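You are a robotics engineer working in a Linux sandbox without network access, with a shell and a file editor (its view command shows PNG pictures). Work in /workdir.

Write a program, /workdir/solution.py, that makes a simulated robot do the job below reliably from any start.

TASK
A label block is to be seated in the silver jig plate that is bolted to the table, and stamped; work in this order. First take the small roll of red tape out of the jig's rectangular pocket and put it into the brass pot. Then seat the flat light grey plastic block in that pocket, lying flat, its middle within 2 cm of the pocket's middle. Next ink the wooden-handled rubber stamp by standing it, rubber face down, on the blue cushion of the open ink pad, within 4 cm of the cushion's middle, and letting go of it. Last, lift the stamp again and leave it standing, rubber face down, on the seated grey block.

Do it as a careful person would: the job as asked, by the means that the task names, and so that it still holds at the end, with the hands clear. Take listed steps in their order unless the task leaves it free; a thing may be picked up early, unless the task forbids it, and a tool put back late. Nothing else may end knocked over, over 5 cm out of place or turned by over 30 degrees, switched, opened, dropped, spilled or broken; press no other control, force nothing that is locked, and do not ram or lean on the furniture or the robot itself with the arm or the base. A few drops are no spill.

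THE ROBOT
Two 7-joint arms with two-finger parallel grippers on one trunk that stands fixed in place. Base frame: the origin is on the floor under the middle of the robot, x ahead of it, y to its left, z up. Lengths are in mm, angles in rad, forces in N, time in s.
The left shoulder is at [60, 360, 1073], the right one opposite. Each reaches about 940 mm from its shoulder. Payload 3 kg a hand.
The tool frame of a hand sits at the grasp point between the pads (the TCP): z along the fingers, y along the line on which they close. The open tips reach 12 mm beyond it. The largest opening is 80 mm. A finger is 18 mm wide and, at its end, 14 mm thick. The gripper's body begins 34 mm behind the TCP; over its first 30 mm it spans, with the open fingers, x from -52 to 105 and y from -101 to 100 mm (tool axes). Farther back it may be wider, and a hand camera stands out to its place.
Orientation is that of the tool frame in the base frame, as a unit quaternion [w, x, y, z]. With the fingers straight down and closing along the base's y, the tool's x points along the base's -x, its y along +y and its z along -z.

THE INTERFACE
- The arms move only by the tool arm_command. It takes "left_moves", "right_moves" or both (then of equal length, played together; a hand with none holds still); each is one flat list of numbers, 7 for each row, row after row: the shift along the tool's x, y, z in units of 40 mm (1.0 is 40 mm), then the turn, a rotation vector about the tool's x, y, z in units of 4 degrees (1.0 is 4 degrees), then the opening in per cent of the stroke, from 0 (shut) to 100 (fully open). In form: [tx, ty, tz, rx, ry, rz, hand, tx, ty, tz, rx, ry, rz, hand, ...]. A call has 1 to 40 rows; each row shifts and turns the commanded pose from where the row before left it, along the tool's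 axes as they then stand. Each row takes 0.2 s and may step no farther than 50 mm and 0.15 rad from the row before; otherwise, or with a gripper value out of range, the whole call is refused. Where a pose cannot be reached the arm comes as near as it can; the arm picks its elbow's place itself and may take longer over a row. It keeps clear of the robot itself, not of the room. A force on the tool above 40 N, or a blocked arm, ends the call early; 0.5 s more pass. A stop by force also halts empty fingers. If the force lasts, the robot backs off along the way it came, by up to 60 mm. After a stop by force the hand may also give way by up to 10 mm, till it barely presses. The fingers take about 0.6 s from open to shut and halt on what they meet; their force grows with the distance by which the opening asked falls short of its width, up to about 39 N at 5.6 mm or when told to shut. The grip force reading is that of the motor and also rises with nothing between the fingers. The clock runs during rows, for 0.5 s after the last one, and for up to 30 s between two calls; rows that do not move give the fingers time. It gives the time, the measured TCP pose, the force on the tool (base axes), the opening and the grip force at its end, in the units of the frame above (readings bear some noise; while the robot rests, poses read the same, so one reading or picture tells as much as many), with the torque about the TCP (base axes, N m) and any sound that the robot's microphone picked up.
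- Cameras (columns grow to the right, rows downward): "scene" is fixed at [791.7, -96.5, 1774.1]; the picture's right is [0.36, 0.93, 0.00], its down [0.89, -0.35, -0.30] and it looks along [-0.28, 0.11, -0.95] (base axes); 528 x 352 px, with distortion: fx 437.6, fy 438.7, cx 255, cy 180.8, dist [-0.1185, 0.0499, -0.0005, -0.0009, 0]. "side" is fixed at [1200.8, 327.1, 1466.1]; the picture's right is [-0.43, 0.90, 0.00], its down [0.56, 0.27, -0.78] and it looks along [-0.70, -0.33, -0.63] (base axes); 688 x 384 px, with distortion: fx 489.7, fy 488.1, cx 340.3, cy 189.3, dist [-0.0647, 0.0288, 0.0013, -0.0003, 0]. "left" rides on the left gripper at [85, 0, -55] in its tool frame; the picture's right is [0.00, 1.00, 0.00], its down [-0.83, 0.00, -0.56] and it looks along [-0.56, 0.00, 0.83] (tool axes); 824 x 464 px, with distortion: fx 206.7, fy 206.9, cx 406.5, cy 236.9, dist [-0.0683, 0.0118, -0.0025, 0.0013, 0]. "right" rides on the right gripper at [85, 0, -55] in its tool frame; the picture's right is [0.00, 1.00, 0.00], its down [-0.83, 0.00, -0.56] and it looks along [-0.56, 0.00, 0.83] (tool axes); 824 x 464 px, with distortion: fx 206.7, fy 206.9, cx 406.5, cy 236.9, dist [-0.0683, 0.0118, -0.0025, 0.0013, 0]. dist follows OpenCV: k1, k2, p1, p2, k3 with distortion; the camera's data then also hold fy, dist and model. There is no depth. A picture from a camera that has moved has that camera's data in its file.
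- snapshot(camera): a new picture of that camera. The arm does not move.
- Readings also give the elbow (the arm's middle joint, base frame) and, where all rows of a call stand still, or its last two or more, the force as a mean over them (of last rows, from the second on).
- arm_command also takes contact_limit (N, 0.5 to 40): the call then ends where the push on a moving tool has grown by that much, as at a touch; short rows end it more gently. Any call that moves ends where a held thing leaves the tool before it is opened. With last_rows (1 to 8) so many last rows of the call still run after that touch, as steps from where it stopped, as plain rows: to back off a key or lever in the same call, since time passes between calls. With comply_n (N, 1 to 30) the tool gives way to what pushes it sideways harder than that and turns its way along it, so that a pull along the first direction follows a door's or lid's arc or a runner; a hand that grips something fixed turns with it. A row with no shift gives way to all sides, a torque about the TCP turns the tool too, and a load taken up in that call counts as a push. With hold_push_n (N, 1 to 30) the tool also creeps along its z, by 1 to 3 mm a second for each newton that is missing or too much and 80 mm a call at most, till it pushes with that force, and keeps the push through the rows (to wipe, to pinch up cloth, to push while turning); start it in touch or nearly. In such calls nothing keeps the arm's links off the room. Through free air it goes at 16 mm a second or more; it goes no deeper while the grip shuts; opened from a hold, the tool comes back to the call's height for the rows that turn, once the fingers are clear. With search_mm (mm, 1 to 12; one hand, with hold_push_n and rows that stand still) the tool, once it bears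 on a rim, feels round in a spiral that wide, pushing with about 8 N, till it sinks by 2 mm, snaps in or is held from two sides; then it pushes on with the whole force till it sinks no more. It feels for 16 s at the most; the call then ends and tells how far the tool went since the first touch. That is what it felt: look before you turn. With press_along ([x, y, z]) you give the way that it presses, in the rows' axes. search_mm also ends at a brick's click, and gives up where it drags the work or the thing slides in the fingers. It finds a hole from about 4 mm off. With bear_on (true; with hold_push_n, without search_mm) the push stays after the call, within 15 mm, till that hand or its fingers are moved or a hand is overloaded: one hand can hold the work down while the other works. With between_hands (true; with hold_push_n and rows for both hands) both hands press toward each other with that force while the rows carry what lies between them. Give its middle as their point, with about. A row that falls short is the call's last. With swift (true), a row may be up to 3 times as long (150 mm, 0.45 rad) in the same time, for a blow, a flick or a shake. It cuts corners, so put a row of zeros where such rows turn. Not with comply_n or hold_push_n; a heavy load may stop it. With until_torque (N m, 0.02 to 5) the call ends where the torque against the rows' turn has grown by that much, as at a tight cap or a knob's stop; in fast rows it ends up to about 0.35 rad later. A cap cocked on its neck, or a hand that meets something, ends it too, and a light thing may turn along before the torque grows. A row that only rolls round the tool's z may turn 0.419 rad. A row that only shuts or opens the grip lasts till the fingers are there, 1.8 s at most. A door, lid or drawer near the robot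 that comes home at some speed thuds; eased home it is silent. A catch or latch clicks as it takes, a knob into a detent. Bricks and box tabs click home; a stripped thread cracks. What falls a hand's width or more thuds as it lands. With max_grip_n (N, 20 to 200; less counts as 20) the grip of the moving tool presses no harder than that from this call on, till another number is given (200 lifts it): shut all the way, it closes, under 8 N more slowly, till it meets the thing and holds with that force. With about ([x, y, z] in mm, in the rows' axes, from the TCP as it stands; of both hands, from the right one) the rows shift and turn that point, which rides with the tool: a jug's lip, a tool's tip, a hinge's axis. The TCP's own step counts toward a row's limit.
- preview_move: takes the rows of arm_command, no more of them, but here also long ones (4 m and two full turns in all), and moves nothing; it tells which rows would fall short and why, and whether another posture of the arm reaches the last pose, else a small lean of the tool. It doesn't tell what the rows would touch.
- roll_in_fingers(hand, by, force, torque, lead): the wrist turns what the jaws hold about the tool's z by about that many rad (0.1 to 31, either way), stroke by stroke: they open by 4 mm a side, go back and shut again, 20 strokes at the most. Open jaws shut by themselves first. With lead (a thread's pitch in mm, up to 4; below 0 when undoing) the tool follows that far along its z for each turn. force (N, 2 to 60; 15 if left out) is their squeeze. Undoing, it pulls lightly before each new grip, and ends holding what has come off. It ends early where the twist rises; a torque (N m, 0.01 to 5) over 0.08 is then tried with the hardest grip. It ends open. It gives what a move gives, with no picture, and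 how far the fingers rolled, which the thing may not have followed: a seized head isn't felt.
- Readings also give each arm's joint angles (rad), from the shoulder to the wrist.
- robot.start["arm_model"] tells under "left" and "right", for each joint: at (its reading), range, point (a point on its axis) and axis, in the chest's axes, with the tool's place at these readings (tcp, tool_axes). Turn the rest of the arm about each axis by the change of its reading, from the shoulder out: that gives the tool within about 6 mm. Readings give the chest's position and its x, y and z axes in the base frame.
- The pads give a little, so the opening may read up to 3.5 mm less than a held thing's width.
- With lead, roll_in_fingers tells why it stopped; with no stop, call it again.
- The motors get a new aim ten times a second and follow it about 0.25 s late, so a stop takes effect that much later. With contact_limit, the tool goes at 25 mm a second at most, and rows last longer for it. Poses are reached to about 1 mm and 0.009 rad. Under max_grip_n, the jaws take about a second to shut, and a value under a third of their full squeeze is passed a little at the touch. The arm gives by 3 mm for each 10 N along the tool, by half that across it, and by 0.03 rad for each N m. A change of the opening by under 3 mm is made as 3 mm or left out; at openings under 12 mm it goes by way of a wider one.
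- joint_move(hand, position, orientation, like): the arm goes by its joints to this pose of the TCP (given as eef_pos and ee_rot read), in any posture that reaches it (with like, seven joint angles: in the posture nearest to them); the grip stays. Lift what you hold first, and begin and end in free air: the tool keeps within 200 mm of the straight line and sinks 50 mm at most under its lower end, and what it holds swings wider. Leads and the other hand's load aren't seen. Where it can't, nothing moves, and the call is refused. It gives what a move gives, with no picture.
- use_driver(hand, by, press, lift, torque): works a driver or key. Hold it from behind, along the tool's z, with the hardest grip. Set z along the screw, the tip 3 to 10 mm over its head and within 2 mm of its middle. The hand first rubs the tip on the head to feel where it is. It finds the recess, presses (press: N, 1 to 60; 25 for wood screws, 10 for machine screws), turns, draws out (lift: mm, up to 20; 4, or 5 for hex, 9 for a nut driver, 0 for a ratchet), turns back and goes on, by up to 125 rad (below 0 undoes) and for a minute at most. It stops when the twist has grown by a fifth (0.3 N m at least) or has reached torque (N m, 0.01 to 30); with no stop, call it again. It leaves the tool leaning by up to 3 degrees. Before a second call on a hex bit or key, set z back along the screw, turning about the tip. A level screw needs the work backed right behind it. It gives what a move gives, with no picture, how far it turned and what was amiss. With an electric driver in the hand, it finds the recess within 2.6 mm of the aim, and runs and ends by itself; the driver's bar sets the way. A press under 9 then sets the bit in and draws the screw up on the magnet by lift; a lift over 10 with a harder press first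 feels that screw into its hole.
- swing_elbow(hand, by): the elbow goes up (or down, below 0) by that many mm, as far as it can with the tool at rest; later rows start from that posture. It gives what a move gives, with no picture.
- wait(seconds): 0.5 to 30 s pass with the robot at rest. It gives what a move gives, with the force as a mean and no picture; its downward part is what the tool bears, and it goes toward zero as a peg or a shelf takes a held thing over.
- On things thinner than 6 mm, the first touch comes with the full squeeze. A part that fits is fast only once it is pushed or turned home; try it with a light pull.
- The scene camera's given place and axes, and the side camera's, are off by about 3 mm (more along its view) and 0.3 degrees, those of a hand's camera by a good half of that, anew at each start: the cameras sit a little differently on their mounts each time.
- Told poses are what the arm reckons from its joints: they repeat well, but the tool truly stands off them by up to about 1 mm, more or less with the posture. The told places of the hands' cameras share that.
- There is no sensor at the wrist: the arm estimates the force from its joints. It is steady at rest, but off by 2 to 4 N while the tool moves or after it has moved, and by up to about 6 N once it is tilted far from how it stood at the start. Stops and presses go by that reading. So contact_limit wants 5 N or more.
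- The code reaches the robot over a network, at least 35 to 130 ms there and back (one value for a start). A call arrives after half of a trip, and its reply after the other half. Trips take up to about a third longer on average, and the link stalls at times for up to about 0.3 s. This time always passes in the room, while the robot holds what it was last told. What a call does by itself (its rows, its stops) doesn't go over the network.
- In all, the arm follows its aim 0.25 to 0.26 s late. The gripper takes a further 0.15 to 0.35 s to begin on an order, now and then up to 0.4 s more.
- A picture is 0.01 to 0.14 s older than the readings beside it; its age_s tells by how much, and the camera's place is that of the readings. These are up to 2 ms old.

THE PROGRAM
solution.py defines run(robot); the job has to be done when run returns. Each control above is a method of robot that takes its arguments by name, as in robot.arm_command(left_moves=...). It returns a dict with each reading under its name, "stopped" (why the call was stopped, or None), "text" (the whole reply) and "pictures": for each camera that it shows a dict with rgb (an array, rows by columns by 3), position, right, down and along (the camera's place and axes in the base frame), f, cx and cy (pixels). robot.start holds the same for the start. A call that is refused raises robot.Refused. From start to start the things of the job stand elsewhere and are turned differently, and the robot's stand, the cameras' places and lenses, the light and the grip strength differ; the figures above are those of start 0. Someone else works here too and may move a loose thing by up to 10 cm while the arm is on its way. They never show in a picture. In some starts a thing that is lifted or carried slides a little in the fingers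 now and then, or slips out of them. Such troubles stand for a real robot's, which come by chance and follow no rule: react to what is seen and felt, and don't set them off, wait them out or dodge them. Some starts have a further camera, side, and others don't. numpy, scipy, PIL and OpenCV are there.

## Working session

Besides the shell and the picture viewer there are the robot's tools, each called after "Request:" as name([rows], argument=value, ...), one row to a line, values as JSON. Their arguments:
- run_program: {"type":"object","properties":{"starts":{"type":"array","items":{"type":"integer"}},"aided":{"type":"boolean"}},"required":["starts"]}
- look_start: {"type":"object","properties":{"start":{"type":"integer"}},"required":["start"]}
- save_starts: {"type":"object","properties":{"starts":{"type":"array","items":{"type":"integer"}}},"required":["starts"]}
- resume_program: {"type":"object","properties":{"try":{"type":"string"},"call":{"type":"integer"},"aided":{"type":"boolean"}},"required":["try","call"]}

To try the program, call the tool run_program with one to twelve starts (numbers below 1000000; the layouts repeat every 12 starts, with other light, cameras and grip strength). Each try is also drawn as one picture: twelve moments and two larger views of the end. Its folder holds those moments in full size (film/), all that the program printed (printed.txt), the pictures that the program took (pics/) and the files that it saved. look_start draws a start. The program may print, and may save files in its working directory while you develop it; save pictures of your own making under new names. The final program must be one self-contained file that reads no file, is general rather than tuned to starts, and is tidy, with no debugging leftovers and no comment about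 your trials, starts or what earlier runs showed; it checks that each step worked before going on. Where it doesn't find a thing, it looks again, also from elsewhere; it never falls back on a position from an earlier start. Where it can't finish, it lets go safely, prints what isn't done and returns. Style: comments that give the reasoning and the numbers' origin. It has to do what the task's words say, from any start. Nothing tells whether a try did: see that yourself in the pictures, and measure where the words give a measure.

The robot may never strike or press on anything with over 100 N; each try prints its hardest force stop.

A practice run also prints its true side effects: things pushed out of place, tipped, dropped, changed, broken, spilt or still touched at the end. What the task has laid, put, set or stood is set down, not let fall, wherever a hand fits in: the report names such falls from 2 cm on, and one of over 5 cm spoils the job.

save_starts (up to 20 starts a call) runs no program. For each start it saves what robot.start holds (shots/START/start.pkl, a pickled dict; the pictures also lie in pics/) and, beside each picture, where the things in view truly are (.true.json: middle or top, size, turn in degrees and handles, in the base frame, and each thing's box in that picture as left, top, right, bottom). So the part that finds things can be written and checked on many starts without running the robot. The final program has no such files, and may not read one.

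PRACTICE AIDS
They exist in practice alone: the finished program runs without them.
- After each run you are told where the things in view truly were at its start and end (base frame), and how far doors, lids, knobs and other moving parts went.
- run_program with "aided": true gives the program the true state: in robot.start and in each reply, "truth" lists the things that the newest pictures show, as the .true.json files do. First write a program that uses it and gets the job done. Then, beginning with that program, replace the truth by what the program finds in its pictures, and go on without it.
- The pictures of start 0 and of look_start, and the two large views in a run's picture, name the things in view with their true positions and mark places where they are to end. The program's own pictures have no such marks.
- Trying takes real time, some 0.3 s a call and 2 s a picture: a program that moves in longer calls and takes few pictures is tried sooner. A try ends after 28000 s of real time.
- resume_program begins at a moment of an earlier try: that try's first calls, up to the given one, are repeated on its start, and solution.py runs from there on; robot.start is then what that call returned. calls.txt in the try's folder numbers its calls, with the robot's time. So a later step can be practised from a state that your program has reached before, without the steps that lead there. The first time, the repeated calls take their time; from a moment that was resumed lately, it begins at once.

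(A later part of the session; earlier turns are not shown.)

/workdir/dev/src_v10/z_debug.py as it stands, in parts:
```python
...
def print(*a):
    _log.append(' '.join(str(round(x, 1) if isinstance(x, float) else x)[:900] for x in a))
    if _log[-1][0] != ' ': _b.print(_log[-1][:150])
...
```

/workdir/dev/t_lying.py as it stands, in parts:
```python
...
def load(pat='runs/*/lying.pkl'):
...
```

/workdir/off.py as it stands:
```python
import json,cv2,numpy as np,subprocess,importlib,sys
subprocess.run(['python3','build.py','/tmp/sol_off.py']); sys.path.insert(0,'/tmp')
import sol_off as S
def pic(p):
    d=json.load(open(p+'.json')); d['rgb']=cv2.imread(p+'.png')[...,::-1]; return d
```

```bash
cd /workdir; OMP_NUM_THREADS=1 python3 dev/t_ink.py 051 $(seq 8004 8015); ls runs/051_start8014/pics | grep png | tr '\n' ' '; echo;  ls runs/051_start8011/pics | grep png | tr '\n' ' '
```

```text
8004 ['/145_left', '/149_left'] offset [-1.3 -6.1] 
8005 ['/163_left', '/166_left'] offset [ 3.2 -7.6] 
8006 ['/158_left', '/164_left'] offset [-4.4  6.5] 
8007 ['141_right', '145_right'] offset [3.3 2.7] 
8008 ['/143_left', '/146_left'] offset [-2.1 -2.4] 
8009 ['150_right', '154_right'] offset [0.  4.9] 
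8010 ['/182_left', '/185_left'] offset [-1.2  3.7] 
8011 ['175_right', '178_right'] offset [-2.6 -1.3] 
8012 ['139_right', '/147_left', '/153_left'] offset [7.7 8.9] 
8013 ['/158_left', '/161_left'] offset [-3.6 -4.7] 
8014 ['/217_left', '/223_left', '/226_left'] offset [0.7 1. ] 
8015 ['141_right', '145_right'] offset [-2.5 -2.8] 
000_left.png 000_right.png 000_scene.png 000_side.png 001_scene.png 003_right.png 008_left.png 012_scene.png 013_right.png 014_left.png 015_scene.png 019_right.png 026_right.png 037_right.png 043_right.png 047_right.png 057_right.png 063_right.png 067_right.png 070_right.png 074_right.png 080_right.png 086_right.png 112_right.png 121_right.png 125_right.png 136_right.png 145_right.png 148_right.png 158_right.png 166_right.png 170_right.png 183_scene.png 188_right.png 200_left.png 203_left.png 212_left.png 217_left.png 223_left.png 226_left.png 236_left.png 241_left.png 250_scene.png 
000_left.png 000_right.png 000_scene.png 000_side.png 001_scene.png 003_right.png 008_left.png 012_scene.png 013_right.png 014_left.png 015_scene.png 019_right.png 029_right.png 035_right.png 042_left.png 052_left.png 058_left.png 065_right.png 068_right.png 072_right.png 078_right.png 084_right.png 095_scene.png 099_right.png 127_right.png 136_right.png 139_right.png 149_right.png 160_right.png 170_right.png 175_right.png 178_right.png 195_scene.png 198_right.png 207_right.png 212_right.png 219_scene.png 
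```

View /tmp/m.png

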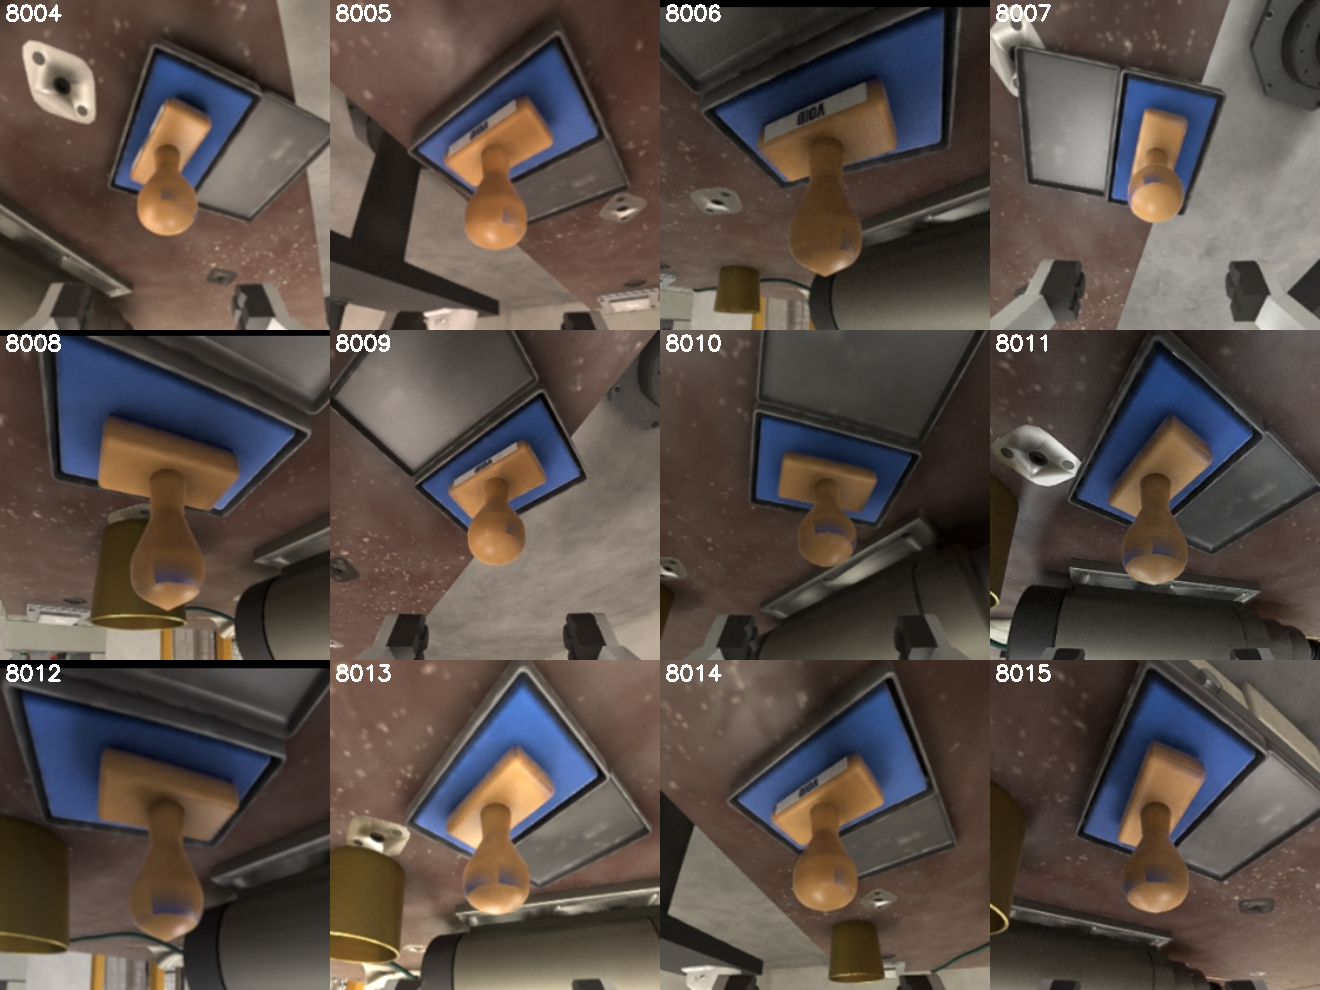

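```bash
cd /workdir; python3 - <<'E'
from PIL import Image, ImageDraw
fs=['112_right','121_right','125_right','136_right','145_right','148_right','158_right','166_right','170_right','188_right']
m=Image.new('RGB',(500*3,400*4))
for i,f in enumerate(fs):
    im=Image.open(f'runs/051_start8014/pics/{f}.png').convert('RGB').crop((162,0,662,400)); ImageDraw.Draw(im).text((5,5),f,fill=(255,255,0)); m.paste(im,(i%3*500,i//3*400))
m.save('/tmp/m.png')
E
cat runs/051_start8014/printed.txt
```

```text
A setback: the block does not sink into the pocket.
All done.
```

View /tmp/m.png

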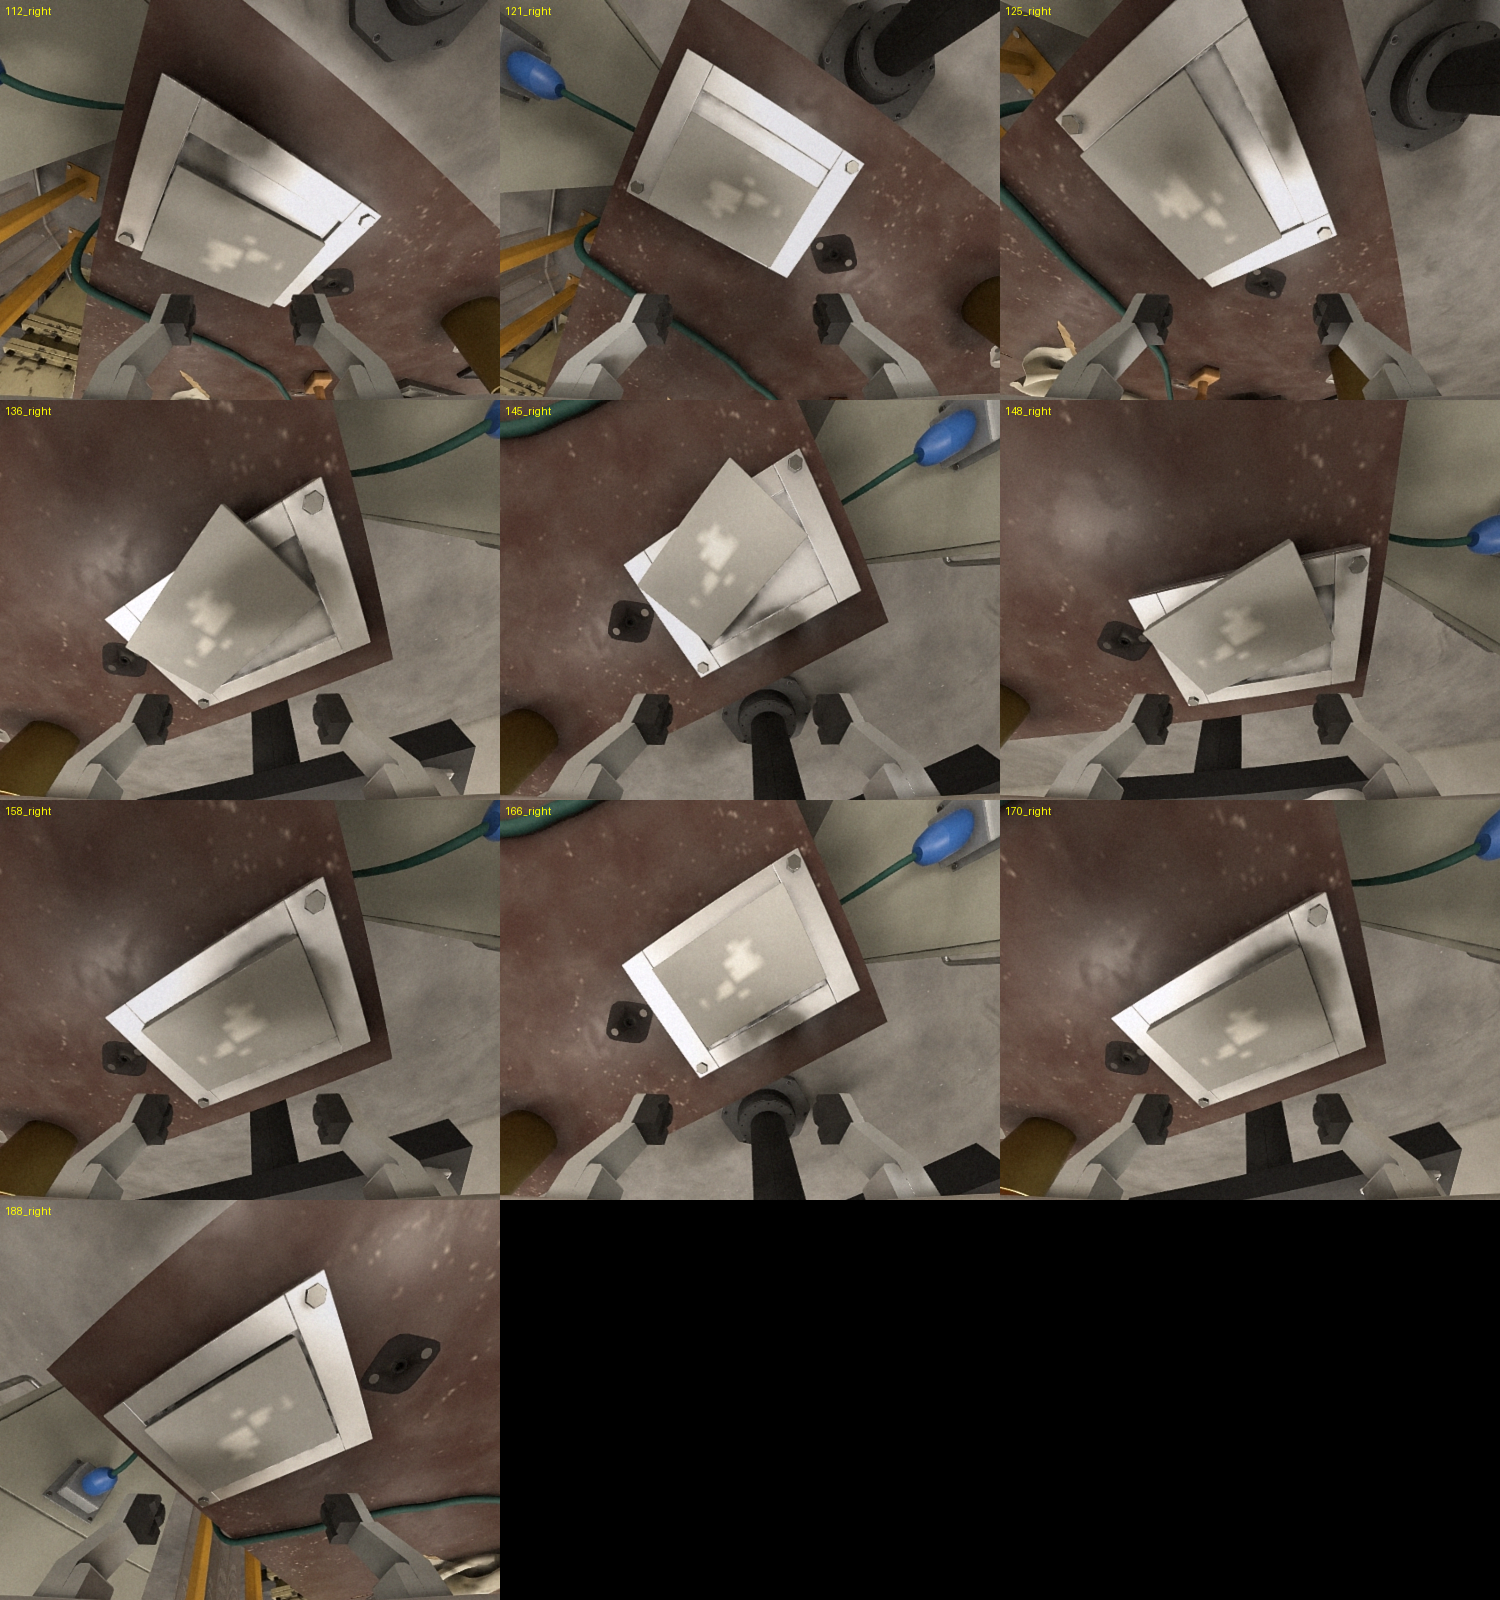

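View /workdir/runs/051_start8011/pics/195_scene.png

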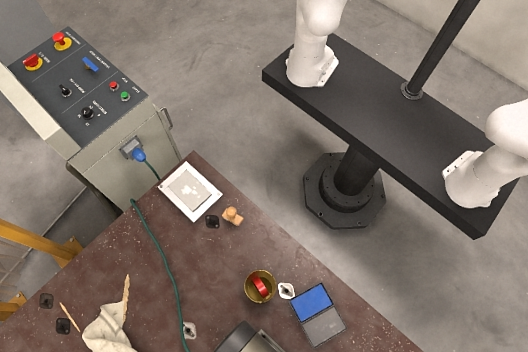

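Request:
run_program(starts=[90000,91213,92426,93639,94852,96065,97278,98491,99704,100917,102130,103343], aided=false)

```text
start 90000: the program ran to its end; ended at 826 s after 407 calls; force stops 0; side effects: stamp tipped; stamp on the floor; picture: runs/052_start90000/film.png
truly, at the start (base frame, mm): insulating tape middle [656.0, -194.0, 799.0], turned 28.0 degrees; brass oil pot middle [682.0, 135.0, 820.0], turned 138.0 degrees; plastic test coupon middle [630.0, -14.0, 786.0], turned -90.0 degrees; pocket of the coupon jig top [660.0, -200.0, 790.0], turned -90.0 degrees; rubber stamp middle [802.0, 83.0, 819.0], turned -7.0 degrees; ink pad top [634.0, 289.0, 794.0], turned 38.0 degrees; ink pad middle [612.0, 317.0, 788.0], turned 38.0 degrees
truly, at the end (base frame, mm): insulating tape middle [681.0, 135.0, 815.0], turned 45.0 degrees; brass oil pot middle [681.0, 135.0, 820.0], turned 138.0 degrees; plastic test coupon middle [662.0, -201.0, 796.0], turned -90.0 degrees; pocket of the coupon jig top [660.0, -200.0, 790.0], turned -90.0 degrees; rubber stamp middle [600.0, 105.0, 16.0], turned 19.0 degrees; ink pad top [634.0, 289.0, 794.0], turned 38.0 degrees; red stop button middle [590.0, -650.0, 873.0], slid to -0.0 (shut 0.0, open 5.0); green start button middle [590.0, -585.0, 873.0], slid to -0.0 (shut 0.0, open 5.0); vacuum valve lever middle [595.0, -778.0, 889.0], turned to 0.0 degrees (shut 0.0, open 90.0)
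truly, parts that move: red stop button slides from 0 (shut) to 5 (open) mm: -0 at the start, -0 to -0 on the way, -0 at the end; green start button slides from 0 (shut) to 5 (open) mm: -0 at the start, -0 to -0 on the way, -0 at the end; vacuum valve lever turns from 0 (shut) to 90 (open) degrees: 0 at the start, 0 to 0 on the way, 0 at the end; speed dial turns from 0 (shut) to 270 (open) degrees: 90 at the start, 90 to 90 on the way, 90 at the end; spindle shaft turns from 0 (shut) to 360 (open) degrees: 0 at the start, 0 to 0 on the way, 0 at the end
A setback: the stamp slipped out of the fingers.
A setback: the stamp cannot be found.
A setback: no hand can take the stamp on.
A setback: the stamp is not where it was.
A setback: the stamp is not where it was.
A setback: the stamp is not where it was.
A setback: the stamp is not where it was.
A setback: no hand gets to the stamp.
A setback: no hand gets to the stamp.
A setback: the stamp is not where it was.
A setback: the stamp is not where it was.
Not done: standing the stamp on the block.

start 91213: the program ran to its end; ended at 305 s after 158 calls; force stops 0; side effects: none; picture: runs/052_start91213/film.png
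truly, at the start (base frame, mm): insulating tape middle [664.0, -252.0, 799.0], turned -23.0 degrees; brass oil pot middle [814.0, 12.0, 820.0], turned -179.0 degrees; plastic test coupon middle [586.0, 109.0, 786.0], turned -90.0 degrees; pocket of the coupon jig top [660.0, -250.0, 790.0], turned -90.0 degrees; rubber stamp middle [737.0, 157.0, 819.0], turned -64.0 degrees; ink pad top [620.0, 313.0, 794.0], turned -172.0 degrees; ink pad middle [625.0, 277.0, 788.0], turned -172.0 degrees; spindle tool middle [899.0, 323.0, 849.0], turned 43.0 degrees; green start button middle [590.0, -635.0, 873.0], slid to -0.0 (shut 0.0, open 5.0)
truly, at the end (base frame, mm): insulating tape middle [813.0, 12.0, 815.0], turned -17.0 degrees; brass oil pot middle [811.0, 13.0, 820.0], turned 179.0 degrees; plastic test coupon middle [662.0, -252.0, 796.0], turned -90.0 degrees; pocket of the coupon jig top [660.0, -250.0, 790.0], turned -90.0 degrees; rubber stamp middle [658.0, -253.0, 841.0], turned -93.0 degrees; ink pad top [620.0, 313.0, 794.0], turned -172.0 degrees; green start button middle [590.0, -635.0, 873.0], slid to -0.0 (shut 0.0, open 5.0); red stop button middle [590.0, -700.0, 873.0], slid to -0.0 (shut 0.0, open 5.0); vacuum valve lever middle [595.0, -828.0, 889.0], turned to 0.0 degrees (shut 0.0, open 90.0)
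truly, parts that move: green start button slides from 0 (shut) to 5 (open) mm: -0 at the start, -0 to -0 on the way, -0 at the end; red stop button slides from 0 (shut) to 5 (open) mm: -0 at the start, -0 to -0 on the way, -0 at the end; vacuum valve lever turns from 0 (shut) to 90 (open) degrees: 0 at the start, 0 to 0 on the way, 0 at the end; speed dial turns from 0 (shut) to 270 (open) degrees: 90 at the start, 90 to 90 on the way, 90 at the end; spindle shaft turns from 0 (shut) to 360 (open) degrees: 0 at the start, 0 to 0 on the way, 0 at the end
All done.

start 92426: the program ran to its end; ended at 276 s after 143 calls; force stops 0; side effects: none; picture: runs/052_start92426/film.png
truly, at the start (base frame, mm): insulating tape middle [667.0, -285.0, 799.0], turned 95.0 degrees; brass oil pot middle [808.0, -105.0, 820.0], turned -163.0 degrees; plastic test coupon middle [619.0, 90.0, 786.0], turned -90.0 degrees; pocket of the coupon jig top [660.0, -300.0, 790.0], turned -90.0 degrees; rubber stamp middle [754.0, 98.0, 819.0], turned -101.0 degrees; ink pad top [687.0, 263.0, 794.0], turned 67.0 degrees; ink pad middle [653.0, 277.0, 788.0], turned 67.0 degrees; spindle tool middle [899.0, 273.0, 849.0], turned 43.0 degrees
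truly, at the end (base frame, mm): insulating tape middle [810.0, -103.0, 815.0], turned 180.0 degrees; brass oil pot middle [807.0, -105.0, 820.0], turned -163.0 degrees; plastic test coupon middle [662.0, -299.0, 796.0], turned -90.0 degrees; pocket of the coupon jig top [660.0, -300.0, 790.0], turned -90.0 degrees; rubber stamp middle [661.0, -301.0, 841.0], turned -93.0 degrees; ink pad top [687.0, 263.0, 794.0], turned 67.0 degrees; green start button middle [590.0, -685.0, 873.0], slid to -0.0 (shut 0.0, open 5.0); red stop button middle [590.0, -750.0, 873.0], slid to -0.0 (shut 0.0, open 5.0); vacuum valve lever middle [595.0, -878.0, 889.0], turned to 0.0 degrees (shut 0.0, open 90.0)
truly, parts that move: green start button slides from 0 (shut) to 5 (open) mm: -0 at the start, -0 to -0 on the way, -0 at the end; red stop button slides from 0 (shut) to 5 (open) mm: -0 at the start, -0 to -0 on the way, -0 at the end; vacuum valve lever turns from 0 (shut) to 90 (open) degrees: 0 at the start, 0 to 0 on the way, 0 at the end; speed dial turns from 0 (shut) to 270 (open) degrees: 90 at the start, 90 to 90 on the way, 90 at the end; spindle shaft turns from 0 (shut) to 360 (open) degrees: 0 at the start, 0 to 0 on the way, 0 at the end
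All done.

start 93639: the program ran to its end; ended at 266 s after 143 calls; force stops 0; side effects: none; picture: runs/052_start93639/film.png
truly, at the start (base frame, mm): insulating tape middle [609.0, -232.0, 799.0], turned -128.0 degrees; brass oil pot middle [665.0, 80.0, 820.0], turned -81.0 degrees; plastic test coupon middle [575.0, -56.0, 786.0], turned -90.0 degrees; pocket of the coupon jig top [610.0, -250.0, 790.0], turned -90.0 degrees; rubber stamp middle [773.0, 39.0, 819.0], turned -108.0 degrees; ink pad top [517.0, 211.0, 794.0], turned -87.0 degrees; ink pad middle [553.0, 213.0, 788.0], turned -87.0 degrees; green start button middle [540.0, -635.0, 873.0], slid to -0.0 (shut 0.0, open 5.0); spindle tool middle [849.0, 323.0, 849.0], turned 43.0 degrees
truly, at the end (base frame, mm): insulating tape middle [667.0, 79.0, 815.0], turned -150.0 degrees; brass oil pot middle [666.0, 79.0, 820.0], turned -81.0 degrees; plastic test coupon middle [612.0, -251.0, 796.0], turned -90.0 degrees; pocket of the coupon jig top [610.0, -250.0, 790.0], turned -90.0 degrees; rubber stamp middle [610.0, -254.0, 841.0], turned -89.0 degrees; ink pad top [517.0, 211.0, 794.0], turned -87.0 degrees; green start button middle [540.0, -635.0, 873.0], slid to -0.0 (shut 0.0, open 5.0); red stop button middle [540.0, -700.0, 873.0], slid to -0.0 (shut 0.0, open 5.0); vacuum valve lever middle [545.0, -828.0, 889.0], turned to 0.0 degrees (shut 0.0, open 90.0); speed dial middle [670.0, -670.0, 874.0], turned to 90.0 degrees (shut 0.0, open 270.0)
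truly, parts that move: green start button slides from 0 (shut) to 5 (open) mm: -0 at the start, -0 to -0 on the way, -0 at the end; red stop button slides from 0 (shut) to 5 (open) mm: -0 at the start, -0 to -0 on the way, -0 at the end; vacuum valve lever turns from 0 (shut) to 90 (open) degrees: 0 at the start, 0 to 0 on the way, 0 at the end; speed dial turns from 0 (shut) to 270 (open) degrees: 90 at the start, 90 to 90 on the way, 90 at the end
All done.

start 94852: the program ran to its end; ended at 298 s after 147 calls; force stops 0; side effects: none; picture: runs/052_start94852/film.png
truly, at the start (base frame, mm): insulating tape middle [702.0, -226.0, 799.0], turned 136.0 degrees; brass oil pot middle [745.0, 197.0, 820.0], turned 11.0 degrees; plastic test coupon middle [668.0, 33.0, 786.0], turned -90.0 degrees; pocket of the coupon jig top [710.0, -200.0, 790.0], turned -90.0 degrees; rubber stamp middle [887.0, -9.0, 819.0], turned 52.0 degrees; ink pad top [712.0, 307.0, 794.0], turned 9.0 degrees; ink pad middle [706.0, 343.0, 788.0], turned 9.0 degrees; spindle tool middle [949.0, 373.0, 849.0], turned 43.0 degrees
truly, at the end (base frame, mm): insulating tape middle [748.0, 196.0, 815.0], turned -1.0 degrees; brass oil pot middle [745.0, 197.0, 820.0], turned 11.0 degrees; plastic test coupon middle [712.0, -200.0, 796.0], turned -90.0 degrees; pocket of the coupon jig top [710.0, -200.0, 790.0], turned -90.0 degrees; rubber stamp middle [710.0, -199.0, 841.0], turned 90.0 degrees; ink pad top [712.0, 307.0, 794.0], turned 9.0 degrees; red stop button middle [640.0, -650.0, 873.0], slid to -0.0 (shut 0.0, open 5.0); green start button middle [640.0, -585.0, 873.0], slid to -0.0 (shut 0.0, open 5.0); vacuum valve lever middle [645.0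, -778.0, 889.0], turned to 0.0 degrees (shut 0.0, open 90.0)
truly, parts that move: red stop button slides from 0 (shut) to 5 (open) mm: -0 at the start, -0 to -0 on the way, -0 at the end; green start button slides from 0 (shut) to 5 (open) mm: -0 at the start, -0 to -0 on the way, -0 at the end; vacuum valve lever turns from 0 (shut) to 90 (open) degrees: 0 at the start, 0 to 0 on the way, 0 at the end; speed dial turns from 0 (shut) to 270 (open) degrees: 90 at the start, 90 to 90 on the way, 90 at the end; spindle shaft turns from 0 (shut) to 360 (open) degrees: 0 at the start, 0 to 0 on the way, 0 at the end
All done.

start 96065: the program ran to its end; ended at 238 s after 135 calls; force stops 0; side effects: none; picture: runs/052_start96065/film.png
truly, at the start (base frame, mm): insulating tape middle [256.0, -609.0, 799.0], turned 52.0 degrees; brass oil pot middle [531.0, -472.0, 820.0], turned -46.0 degrees; plastic test coupon middle [353.0, -408.0, 786.0], turned -135.0 degrees; pocket of the coupon jig top [255.0, -608.0, 790.0], turned -135.0 degrees; rubber stamp middle [612.0, -522.0, 819.0], turned -61.0 degrees; ink pad top [560.0, -189.0, 794.0], turned -159.0 degrees; ink pad middle [573.0, -223.0, 788.0], turned -159.0 degrees
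truly, at the end (base frame, mm): insulating tape middle [534.0, -472.0, 815.0], turned 0.0 degrees; brass oil pot middle [531.0, -472.0, 820.0], turned -46.0 degrees; plastic test coupon middle [253.0, -607.0, 796.0], turned 45.0 degrees; pocket of the coupon jig top [255.0, -608.0, 790.0], turned -135.0 degrees; rubber stamp middle [255.0, -608.0, 841.0], turned 43.0 degrees; ink pad top [560.0, -189.0, 794.0], turned -159.0 degrees; green start button middle [-67.0, -831.0, 873.0], slid to -0.0 (shut 0.0, open 5.0); speed dial middle [0.0, -948.0, 874.0], turned to 90.0 degrees (shut 0.0, open 270.0); red stop button middle [-113.0, -877.0, 873.0], slid to -0.0 (shut 0.0, open 5.0); vacuum pump switch middle [-99.0, -1047.0, 877.0], turned to 0.0 degrees (shut 0.0, open 90.0); vacuum valve lever middle [-200.0, -971.0, 889.0], turned to 0.0 degrees (shut 0.0, open 90.0)
truly, parts that move: green start button slides from 0 (shut) to 5 (open) mm: -0 at the start, -0 to -0 on the way, -0 at the end; speed dial turns from 0 (shut) to 270 (open) degrees: 90 at the start, 90 to 90 on the way, 90 at the end; red stop button slides from 0 (shut) to 5 (open) mm: -0 at the start, -0 to -0 on the way, -0 at the end; vacuum pump switch turns from 0 (shut) to 90 (open) degrees: 0 at the start, 0 to 0 on the way, 0 at the end; vacuum valve lever turns from 0 (shut) to 90 (open) degrees: 0 at the start, 0 to 0 on the way, 0 at the end; spindle shaft turns from 0 (shut) to 360 (open) degrees: 0 at the start, 0 to 0 on the way, 0 at the end
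All done.

start 97278: the program ran to its end; ended at 483 s after 309 calls; force stops 0; side effects: none; picture: runs/052_start97278/film.png
truly, at the start (base frame, mm): insulating tape middle [611.0, -208.0, 799.0], turned 176.0 degrees; brass oil pot middle [626.0, 147.0, 820.0], turned -98.0 degrees; plastic test coupon middle [567.0, -52.0, 786.0], turned -90.0 degrees; pocket of the coupon jig top [610.0, -200.0, 790.0], turned -90.0 degrees; rubber stamp middle [829.0, 102.0, 819.0], turned 112.0 degrees; ink pad top [671.0, 446.0, 794.0], turned 30.0 degrees; spindle tool middle [849.0, 373.0, 849.0], turned 43.0 degrees; ink pad middle [653.0, 477.0, 788.0], turned 30.0 degrees
truly, at the end (base frame, mm): insulating tape middle [627.0, 147.0, 814.0], turned 150.0 degrees; brass oil pot middle [626.0, 147.0, 820.0], turned -98.0 degrees; plastic test coupon middle [611.0, -201.0, 796.0], turned -90.0 degrees; pocket of the coupon jig top [610.0, -200.0, 790.0], turned -90.0 degrees; rubber stamp middle [604.0, -204.0, 841.0], turned 83.0 degrees; ink pad top [671.0, 446.0, 794.0], turned 30.0 degrees; red stop button middle [540.0, -650.0, 873.0], slid to -0.0 (shut 0.0, open 5.0); green start button middle [540.0, -585.0, 873.0], slid to -0.0 (shut 0.0, open 5.0); vacuum valve lever middle [545.0, -778.0, 889.0], turned to 0.0 degrees (shut 0.0, open 90.0); speed dial middle [670.0, -620.0, 874.0], turned to 90.0 degrees (shut 0.0, open 270.0); vacuum pump switch middle [670.0, -760.0, 877.0], turned to 0.0 degrees (shut 0.0, open 90.0)
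truly, parts that move: red stop button slides from 0 (shut) to 5 (open) mm: -0 at the start, -0 to -0 on the way, -0 at the end; green start button slides from 0 (shut) to 5 (open) mm: -0 at the start, -0 to -0 on the way, -0 at the end; vacuum valve lever turns from 0 (shut) to 90 (open) degrees: 0 at the start, 0 to 0 on the way, 0 at the end; speed dial turns from 0 (shut) to 270 (open) degrees: 90 at the start, 90 to 90 on the way, 90 at the end; vacuum pump switch turns from 0 (shut) to 90 (open) degrees: 0 at the start, 0 to 0 on the way, 0 at the end; spindle shaft turns from 0 (shut) to 360 (open) degrees: 0 at the start, 0 to 0 on the way, 0 at the end
A setback: the block does not sink into the pocket.
A setback: the block does not sink into the pocket.
All done.

start 98491: the program ran to its end; ended at 304 s after 159 calls; force stops 0; side effects: none; picture: runs/052_start98491/film.png
truly, at the start (base frame, mm): insulating tape middle [708.0, -319.0, 799.0], turned 152.0 degrees; brass oil pot middle [778.0, 60.0, 820.0], turned 51.0 degrees; plastic test coupon middle [639.0, -114.0, 786.0], turned -90.0 degrees; pocket of the coupon jig top [710.0, -300.0, 790.0], turned -90.0 degrees; rubber stamp middle [737.0, -61.0, 819.0], turned -109.0 degrees; ink pad top [709.0, 192.0, 794.0], turned -20.0 degrees; ink pad middle [721.0, 226.0, 788.0], turned -20.0 degrees
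truly, at the end (base frame, mm): insulating tape middle [779.0, 56.0, 814.0], turned -120.0 degrees; brass oil pot middle [779.0, 59.0, 820.0], turned 51.0 degrees; plastic test coupon middle [712.0, -300.0, 796.0], turned -90.0 degrees; pocket of the coupon jig top [710.0, -300.0, 790.0], turned -90.0 degrees; rubber stamp middle [710.0, -302.0, 841.0], turned 88.0 degrees; ink pad top [709.0, 192.0, 794.0], turned -20.0 degrees; green start button middle [640.0, -685.0, 873.0], slid to -0.0 (shut 0.0, open 5.0); red stop button middle [640.0, -750.0, 873.0], slid to -0.0 (shut 0.0, open 5.0)
truly, parts that move: green start button slides from 0 (shut) to 5 (open) mm: -0 at the start, -0 to -0 on the way, -0 at the end; red stop button slides from 0 (shut) to 5 (open) mm: -0 at the start, -0 to -0 on the way, -0 at the end; speed dial turns from 0 (shut) to 270 (open) degrees: 90 at the start, 90 to 90 on the way, 90 at the end; spindle shaft turns from 0 (shut) to 360 (open) degrees: 0 at the start, 0 to 0 on the way, 0 at the end
A setback: the tape slipped out of the fingers.
All done.

start 99704: the program ran to its end; ended at 319 s after 185 calls; force stops 0; side effects: none; picture: runs/052_start99704/film.png
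truly, at the start (base frame, mm): insulating tape middle [649.0, -246.0, 799.0], turned 135.0 degrees; brass oil pot middle [670.0, 100.0, 820.0], turned -90.0 degrees; plastic test coupon middle [597.0, -47.0, 786.0], turned -90.0 degrees; pocket of the coupon jig top [660.0, -250.0, 790.0], turned -90.0 degrees; rubber stamp middle [854.0, 10.0, 819.0], turned 4.0 degrees; ink pad top [696.0, 220.0, 794.0], turned 30.0 degrees; ink pad middle [678.0, 251.0, 788.0], turned 30.0 degrees; spindle tool middle [899.0, 323.0, 849.0], turned 43.0 degrees; green start button middle [590.0, -635.0, 873.0], slid to -0.0 (shut 0.0, open 5.0)
truly, at the end (base frame, mm): insulating tape middle [673.0, 101.0, 814.0], turned 30.0 degrees; brass oil pot middle [670.0, 100.0, 820.0], turned -90.0 degrees; plastic test coupon middle [662.0, -250.0, 796.0], turned -90.0 degrees; pocket of the coupon jig top [660.0, -250.0, 790.0], turned -90.0 degrees; rubber stamp middle [661.0, -252.0, 841.0], turned 47.0 degrees; ink pad top [696.0, 220.0, 794.0], turned 30.0 degrees; green start button middle [590.0, -635.0, 873.0], slid to -0.0 (shut 0.0, open 5.0); red stop button middle [590.0, -700.0, 873.0], slid to -0.0 (shut 0.0, open 5.0); vacuum valve lever middle [595.0, -828.0, 889.0], turned to 0.0 degrees (shut 0.0, open 90.0)
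truly, parts that move: green start button slides from 0 (shut) to 5 (open) mm: -0 at the start, -0 to -0 on the way, -0 at the end; red stop button slides from 0 (shut) to 5 (open) mm: -0 at the start, -0 to -0 on the way, -0 at the end; vacuum valve lever turns from 0 (shut) to 90 (open) degrees: 0 at the start, 0 to 0 on the way, 0 at the end; speed dial turns from 0 (shut) to 270 (open) degrees: 90 at the start, 90 to 90 on the way, 90 at the end
A setback: the pad is not where it was.
All done.

start 100917: the program ran to its end; ended at 294 s after 149 calls; force stops 0; side effects: none; picture: runs/052_start100917/film.png
truly, at the start (base frame, mm): insulating tape middle [670.0, -281.0, 799.0], turned -109.0 degrees; brass oil pot middle [715.0, 131.0, 820.0], turned -9.0 degrees; plastic test coupon middle [597.0, 117.0, 786.0], turned -90.0 degrees; pocket of the coupon jig top [660.0, -250.0, 790.0], turned -90.0 degrees; rubber stamp middle [742.0, -82.0, 819.0], turned 130.0 degrees; ink pad top [662.0, 274.0, 794.0], turned -57.0 degrees; ink pad middle [692.0, 294.0, 788.0], turned -57.0 degrees; spindle tool middle [899.0, 323.0, 849.0], turned 43.0 degrees
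truly, at the end (base frame, mm): insulating tape middle [713.0, 129.0, 814.0], turned 29.0 degrees; brass oil pot middle [715.0, 131.0, 820.0], turned -9.0 degrees; plastic test coupon middle [662.0, -252.0, 796.0], turned -90.0 degrees; pocket of the coupon jig top [660.0, -250.0, 790.0], turned -90.0 degrees; rubber stamp middle [660.0, -252.0, 841.0], turned 93.0 degrees; ink pad top [662.0, 274.0, 794.0], turned -57.0 degrees; green start button middle [590.0, -635.0, 873.0], slid to -0.0 (shut 0.0, open 5.0); red stop button middle [590.0, -700.0, 873.0], slid to -0.0 (shut 0.0, open 5.0); vacuum valve lever middle [595.0, -828.0, 889.0], turned to 0.0 degrees (shut 0.0, open 90.0)
truly, parts that move: green start button slides from 0 (shut) to 5 (open) mm: -0 at the start, -0 to -0 on the way, -0 at the end; red stop button slides from 0 (shut) to 5 (open) mm: -0 at the start, -0 to -0 on the way, -0 at the end; vacuum valve lever turns from 0 (shut) to 90 (open) degrees: 0 at the start, 0 to 0 on the way, 0 at the end; speed dial turns from 0 (shut) to 270 (open) degrees: 90 at the start, 90 to 90 on the way, 90 at the end; spindle shaft turns from 0 (shut) to 360 (open) degrees: 0 at the start, 0 to 0 on the way, 0 at the end
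All done.

start 102130: the program ran to its end; ended at 273 s after 147 calls; force stops 0; side effects: none; picture: runs/052_start102130/film.png
truly, at the start (base frame, mm): insulating tape middle [660.0, -231.0, 799.0], turned -90.0 degrees; brass oil pot middle [634.0, 80.0, 820.0], turned -131.0 degrees; plastic test coupon middle [612.0, -76.0, 786.0], turned -90.0 degrees; pocket of the coupon jig top [660.0, -250.0, 790.0], turned -90.0 degrees; rubber stamp middle [871.0, 18.0, 819.0], turned -155.0 degrees; ink pad top [661.0, 350.0, 794.0], turned -159.0 degrees; ink pad middle [674.0, 316.0, 788.0], turned -159.0 degrees; spindle tool middle [899.0, 323.0, 849.0], turned 43.0 degrees
truly, at the end (base frame, mm): insulating tape middle [636.0, 76.0, 814.0], turned -121.0 degrees; brass oil pot middle [636.0, 79.0, 820.0], turned -131.0 degrees; plastic test coupon middle [662.0, -249.0, 796.0], turned -90.0 degrees; pocket of the coupon jig top [660.0, -250.0, 790.0], turned -90.0 degrees; rubber stamp middle [662.0, -251.0, 841.0], turned -91.0 degrees; ink pad top [661.0, 350.0, 794.0], turned -159.0 degrees; green start button middle [590.0, -635.0, 873.0], slid to -0.0 (shut 0.0, open 5.0); red stop button middle [590.0, -700.0, 873.0], slid to -0.0 (shut 0.0, open 5.0); vacuum valve lever middle [595.0, -828.0, 889.0], turned to 0.0 degrees (shut 0.0, open 90.0)
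truly, parts that move: green start button slides from 0 (shut) to 5 (open) mm: -0 at the start, -0 to -0 on the way, -0 at the end; red stop button slides from 0 (shut) to 5 (open) mm: -0 at the start, -0 to -0 on the way, -0 at the end; vacuum valve lever turns from 0 (shut) to 90 (open) degrees: 0 at the start, 0 to 0 on the way, 0 at the end; speed dial turns from 0 (shut) to 270 (open) degrees: 90 at the start, 90 to 90 on the way, 90 at the end; spindle shaft turns from 0 (shut) to 360 (open) degrees: 0 at the start, 0 to 0 on the way, 0 at the end
All done.

start 103343: the program ran to its end; ended at 307 s after 149 calls; force stops 0; side effects: none; picture: runs/052_start103343/film.png
truly, at the start (base frame, mm): insulating tape middle [717.0, -239.0, 799.0], turned -150.0 degrees; brass oil pot middle [729.0, 170.0, 820.0], turned -166.0 degrees; plastic test coupon middle [647.0, -63.0, 786.0], turned -90.0 degrees; pocket of the coupon jig top [710.0, -250.0, 790.0], turned -90.0 degrees; rubber stamp middle [873.0, -9.0, 819.0], turned -127.0 degrees; ink pad top [648.0, 276.0, 794.0], turned 0.0 degrees; ink pad middle [648.0, 312.0, 788.0], turned 0.0 degrees
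truly, at the end (base frame, mm): insulating tape middle [728.0, 169.0, 815.0], turned 75.0 degrees; brass oil pot middle [729.0, 170.0, 820.0], turned -166.0 degrees; plastic test coupon middle [712.0, -251.0, 796.0], turned -90.0 degrees; pocket of the coupon jig top [710.0, -250.0, 790.0], turned -90.0 degrees; rubber stamp middle [709.0, -247.0, 841.0], turned 113.0 degrees; ink pad top [648.0, 276.0, 794.0], turned 0.0 degrees; green start button middle [640.0, -635.0, 873.0], slid to -0.0 (shut 0.0, open 5.0); red stop button middle [640.0, -700.0, 873.0], slid to -0.0 (shut 0.0, open 5.0); vacuum valve lever middle [645.0, -828.0, 889.0], turned to 0.0 degrees (shut 0.0, open 90.0)
truly, parts that move: green start button slides from 0 (shut) to 5 (open) mm: -0 at the start, -0 to -0 on the way, -0 at the end; red stop button slides from 0 (shut) to 5 (open) mm: -0 at the start, -0 to -0 on the way, -0 at the end; vacuum valve lever turns from 0 (shut) to 90 (open) degrees: 0 at the start, 0 to 0 on the way, 0 at the end; speed dial turns from 0 (shut) to 270 (open) degrees: 90 at the start, 90 to 90 on the way, 90 at the end; spindle shaft turns from 0 (shut) to 360 (open) degrees: 0 at the start, 0 to 0 on the way, 0 at the end
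All done.
```

```bash
cd /workdir; ls runs/052_start90000/pics | grep png | tr '\n' ' '; echo; ls runs/052_start90000/film | tr '\n' ' '; echo; sed -n 108,150p runs/052_start90000/calls.txt | tr '\n' ';'
```

```text
000_left.png 000_right.png 000_scene.png 000_side.png 001_scene.png 003_right.png 008_left.png 012_scene.png 013_right.png 014_left.png 015_scene.png 020_right.png 027_right.png 038_right.png 041_right.png 048_right.png 052_right.png 062_right.png 065_right.png 071_right.png 075_right.png 078_right.png 082_right.png 088_right.png 094_right.png 125_right.png 137_left.png 141_left.png 150_left.png 156_left.png 159_left.png 162_left.png 177_scene.png 180_left.png 183_left.png 189_right.png 192_right.png 198_left.png 201_left.png 204_left.png 210_right.png 216_scene.png 219_left.png 222_left.png 228_right.png 231_right.png 237_left.png 240_left.png 245_right.png 248_right.png 254_scene.png 257_left.png 260_left.png 262_left.png 265_left.png 267_left.png 271_left.png 273_left.png 274_scene.png 280_scene.png 283_left.png 286_left.png 291_right.png 295_right.png 300_left.png 302_left.png 303_scene.png 309_scene.png 312_left.png 315_left.png 317_left.png 318_scene.png 324_scene.png 327_left.png 330_left.png 335_right.png 338_right.png 344_left.png 346_left.png 347_scene.png 353_scene.png 356_left.png 359_left.png 365_scene.png 368_left.png 374_scene.png 377_left.png 380_left.png 385_right.png 388_right.png 392_right.png 397_left.png 400_left.png 405_right.png 407_right.png 408_scene.png 414_scene.png 417_right.png 420_right.png 423_right.png 426_right.png 429_right.png 435_left.png 438_left.png 441_left.png 443_left.png 444_scene.png 
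00_0s.png 01_21s.png 02_69s.png 03_116s.png 04_189s.png 05_267s.png 06_418s.png 07_521s.png 08_590s.png 09_647s.png 10_754s.png 11_826s.png 
108 201.0 s arm_command;109 201.2 s preview_move;110 208.2 s arm_command;111 208.4 s snapshot;112 210.1 s preview_move;113 211.9 s arm_command;114 212.0 s snapshot;115 214.5 s arm_command;116 215.5 s arm_command;117 220.1 s arm_command;118 222.1 s arm_command;119 223.1 s arm_command;120 223.3 s preview_move;121 229.2 s arm_command;122 229.3 s snapshot;123 230.5 s arm_command;124 233.1 s arm_command;125 234.4 s arm_command;126 235.8 s arm_command;127 235.9 s snapshot;128 238.6 s preview_move;129 240.0 s arm_command;130 240.1 s snapshot;131 243.4 s preview_move;132 248.1 s arm_command;133 248.2 s snapshot;134 250.9 s arm_command;135 251.7 s arm_command;136 256.4 s arm_command;137 257.6 s arm_command;138 258.6 s arm_command;139 258.9 s preview_move;140 266.5 s arm_command;141 267.4 s arm_command;142 269.0 s arm_command;143 270.6 s arm_command;144 270.8 s preview_move;145 278.3 s arm_command;146 278.4 s snapshot;147 280.5 s preview_move;148 285.5 s arm_command;149 285.6 s snapshot;150 287.4 s preview_move;
```

View /workdir/runs/052_start90000/film.png

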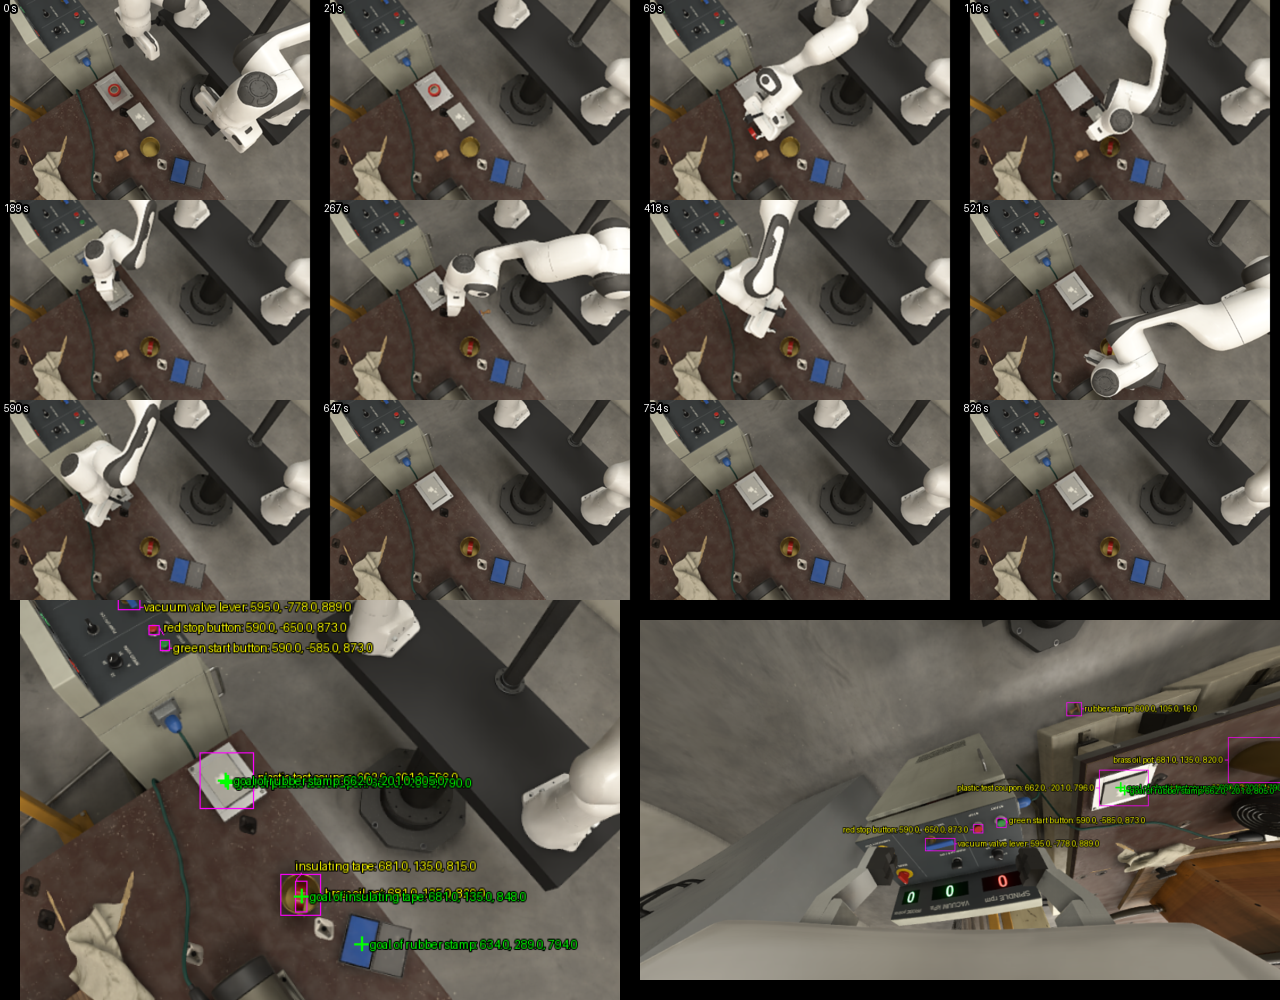

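```bash
cd /workdir; python3 - <<'E'
from PIL import Image
a=Image.open('runs/052_start90000/film/05_267s.png').convert('RGB'); print(a.size)
b=Image.open('runs/052_start90000/pics/162_left.png').convert('RGB')
m=Image.new('RGB',(1624,540)); m.paste(a.resize((800,533)),(0,0)); m.paste(b,(800,0)); m.save('/tmp/m.png')
E
python3 - <<'E'
import json,glob
for f in ['156_left','159_left','162_left','180_left']:
    d=json.load(open(f'/workdir/runs/052_start90000/pics/{f}.json')); print(f,d['position'],d['along'])
E
ls runs/052_start90000
```

```text
(640, 400)
156_left [580.5, 204.5, 946.1] [0.4142, 0.6331, -0.6539]
159_left [586.8, 200.8, 945.2] [0.3816, 0.6534, -0.6538]
162_left [587.5, 367.3, 944.8] [0.3801, -0.654, -0.6541]
180_left [633.2, 281.8, 1060.4] [0.2448, 0.1383, -0.9597]
calls.txt
film
film.png
pics
printed.txt
solution.py
```

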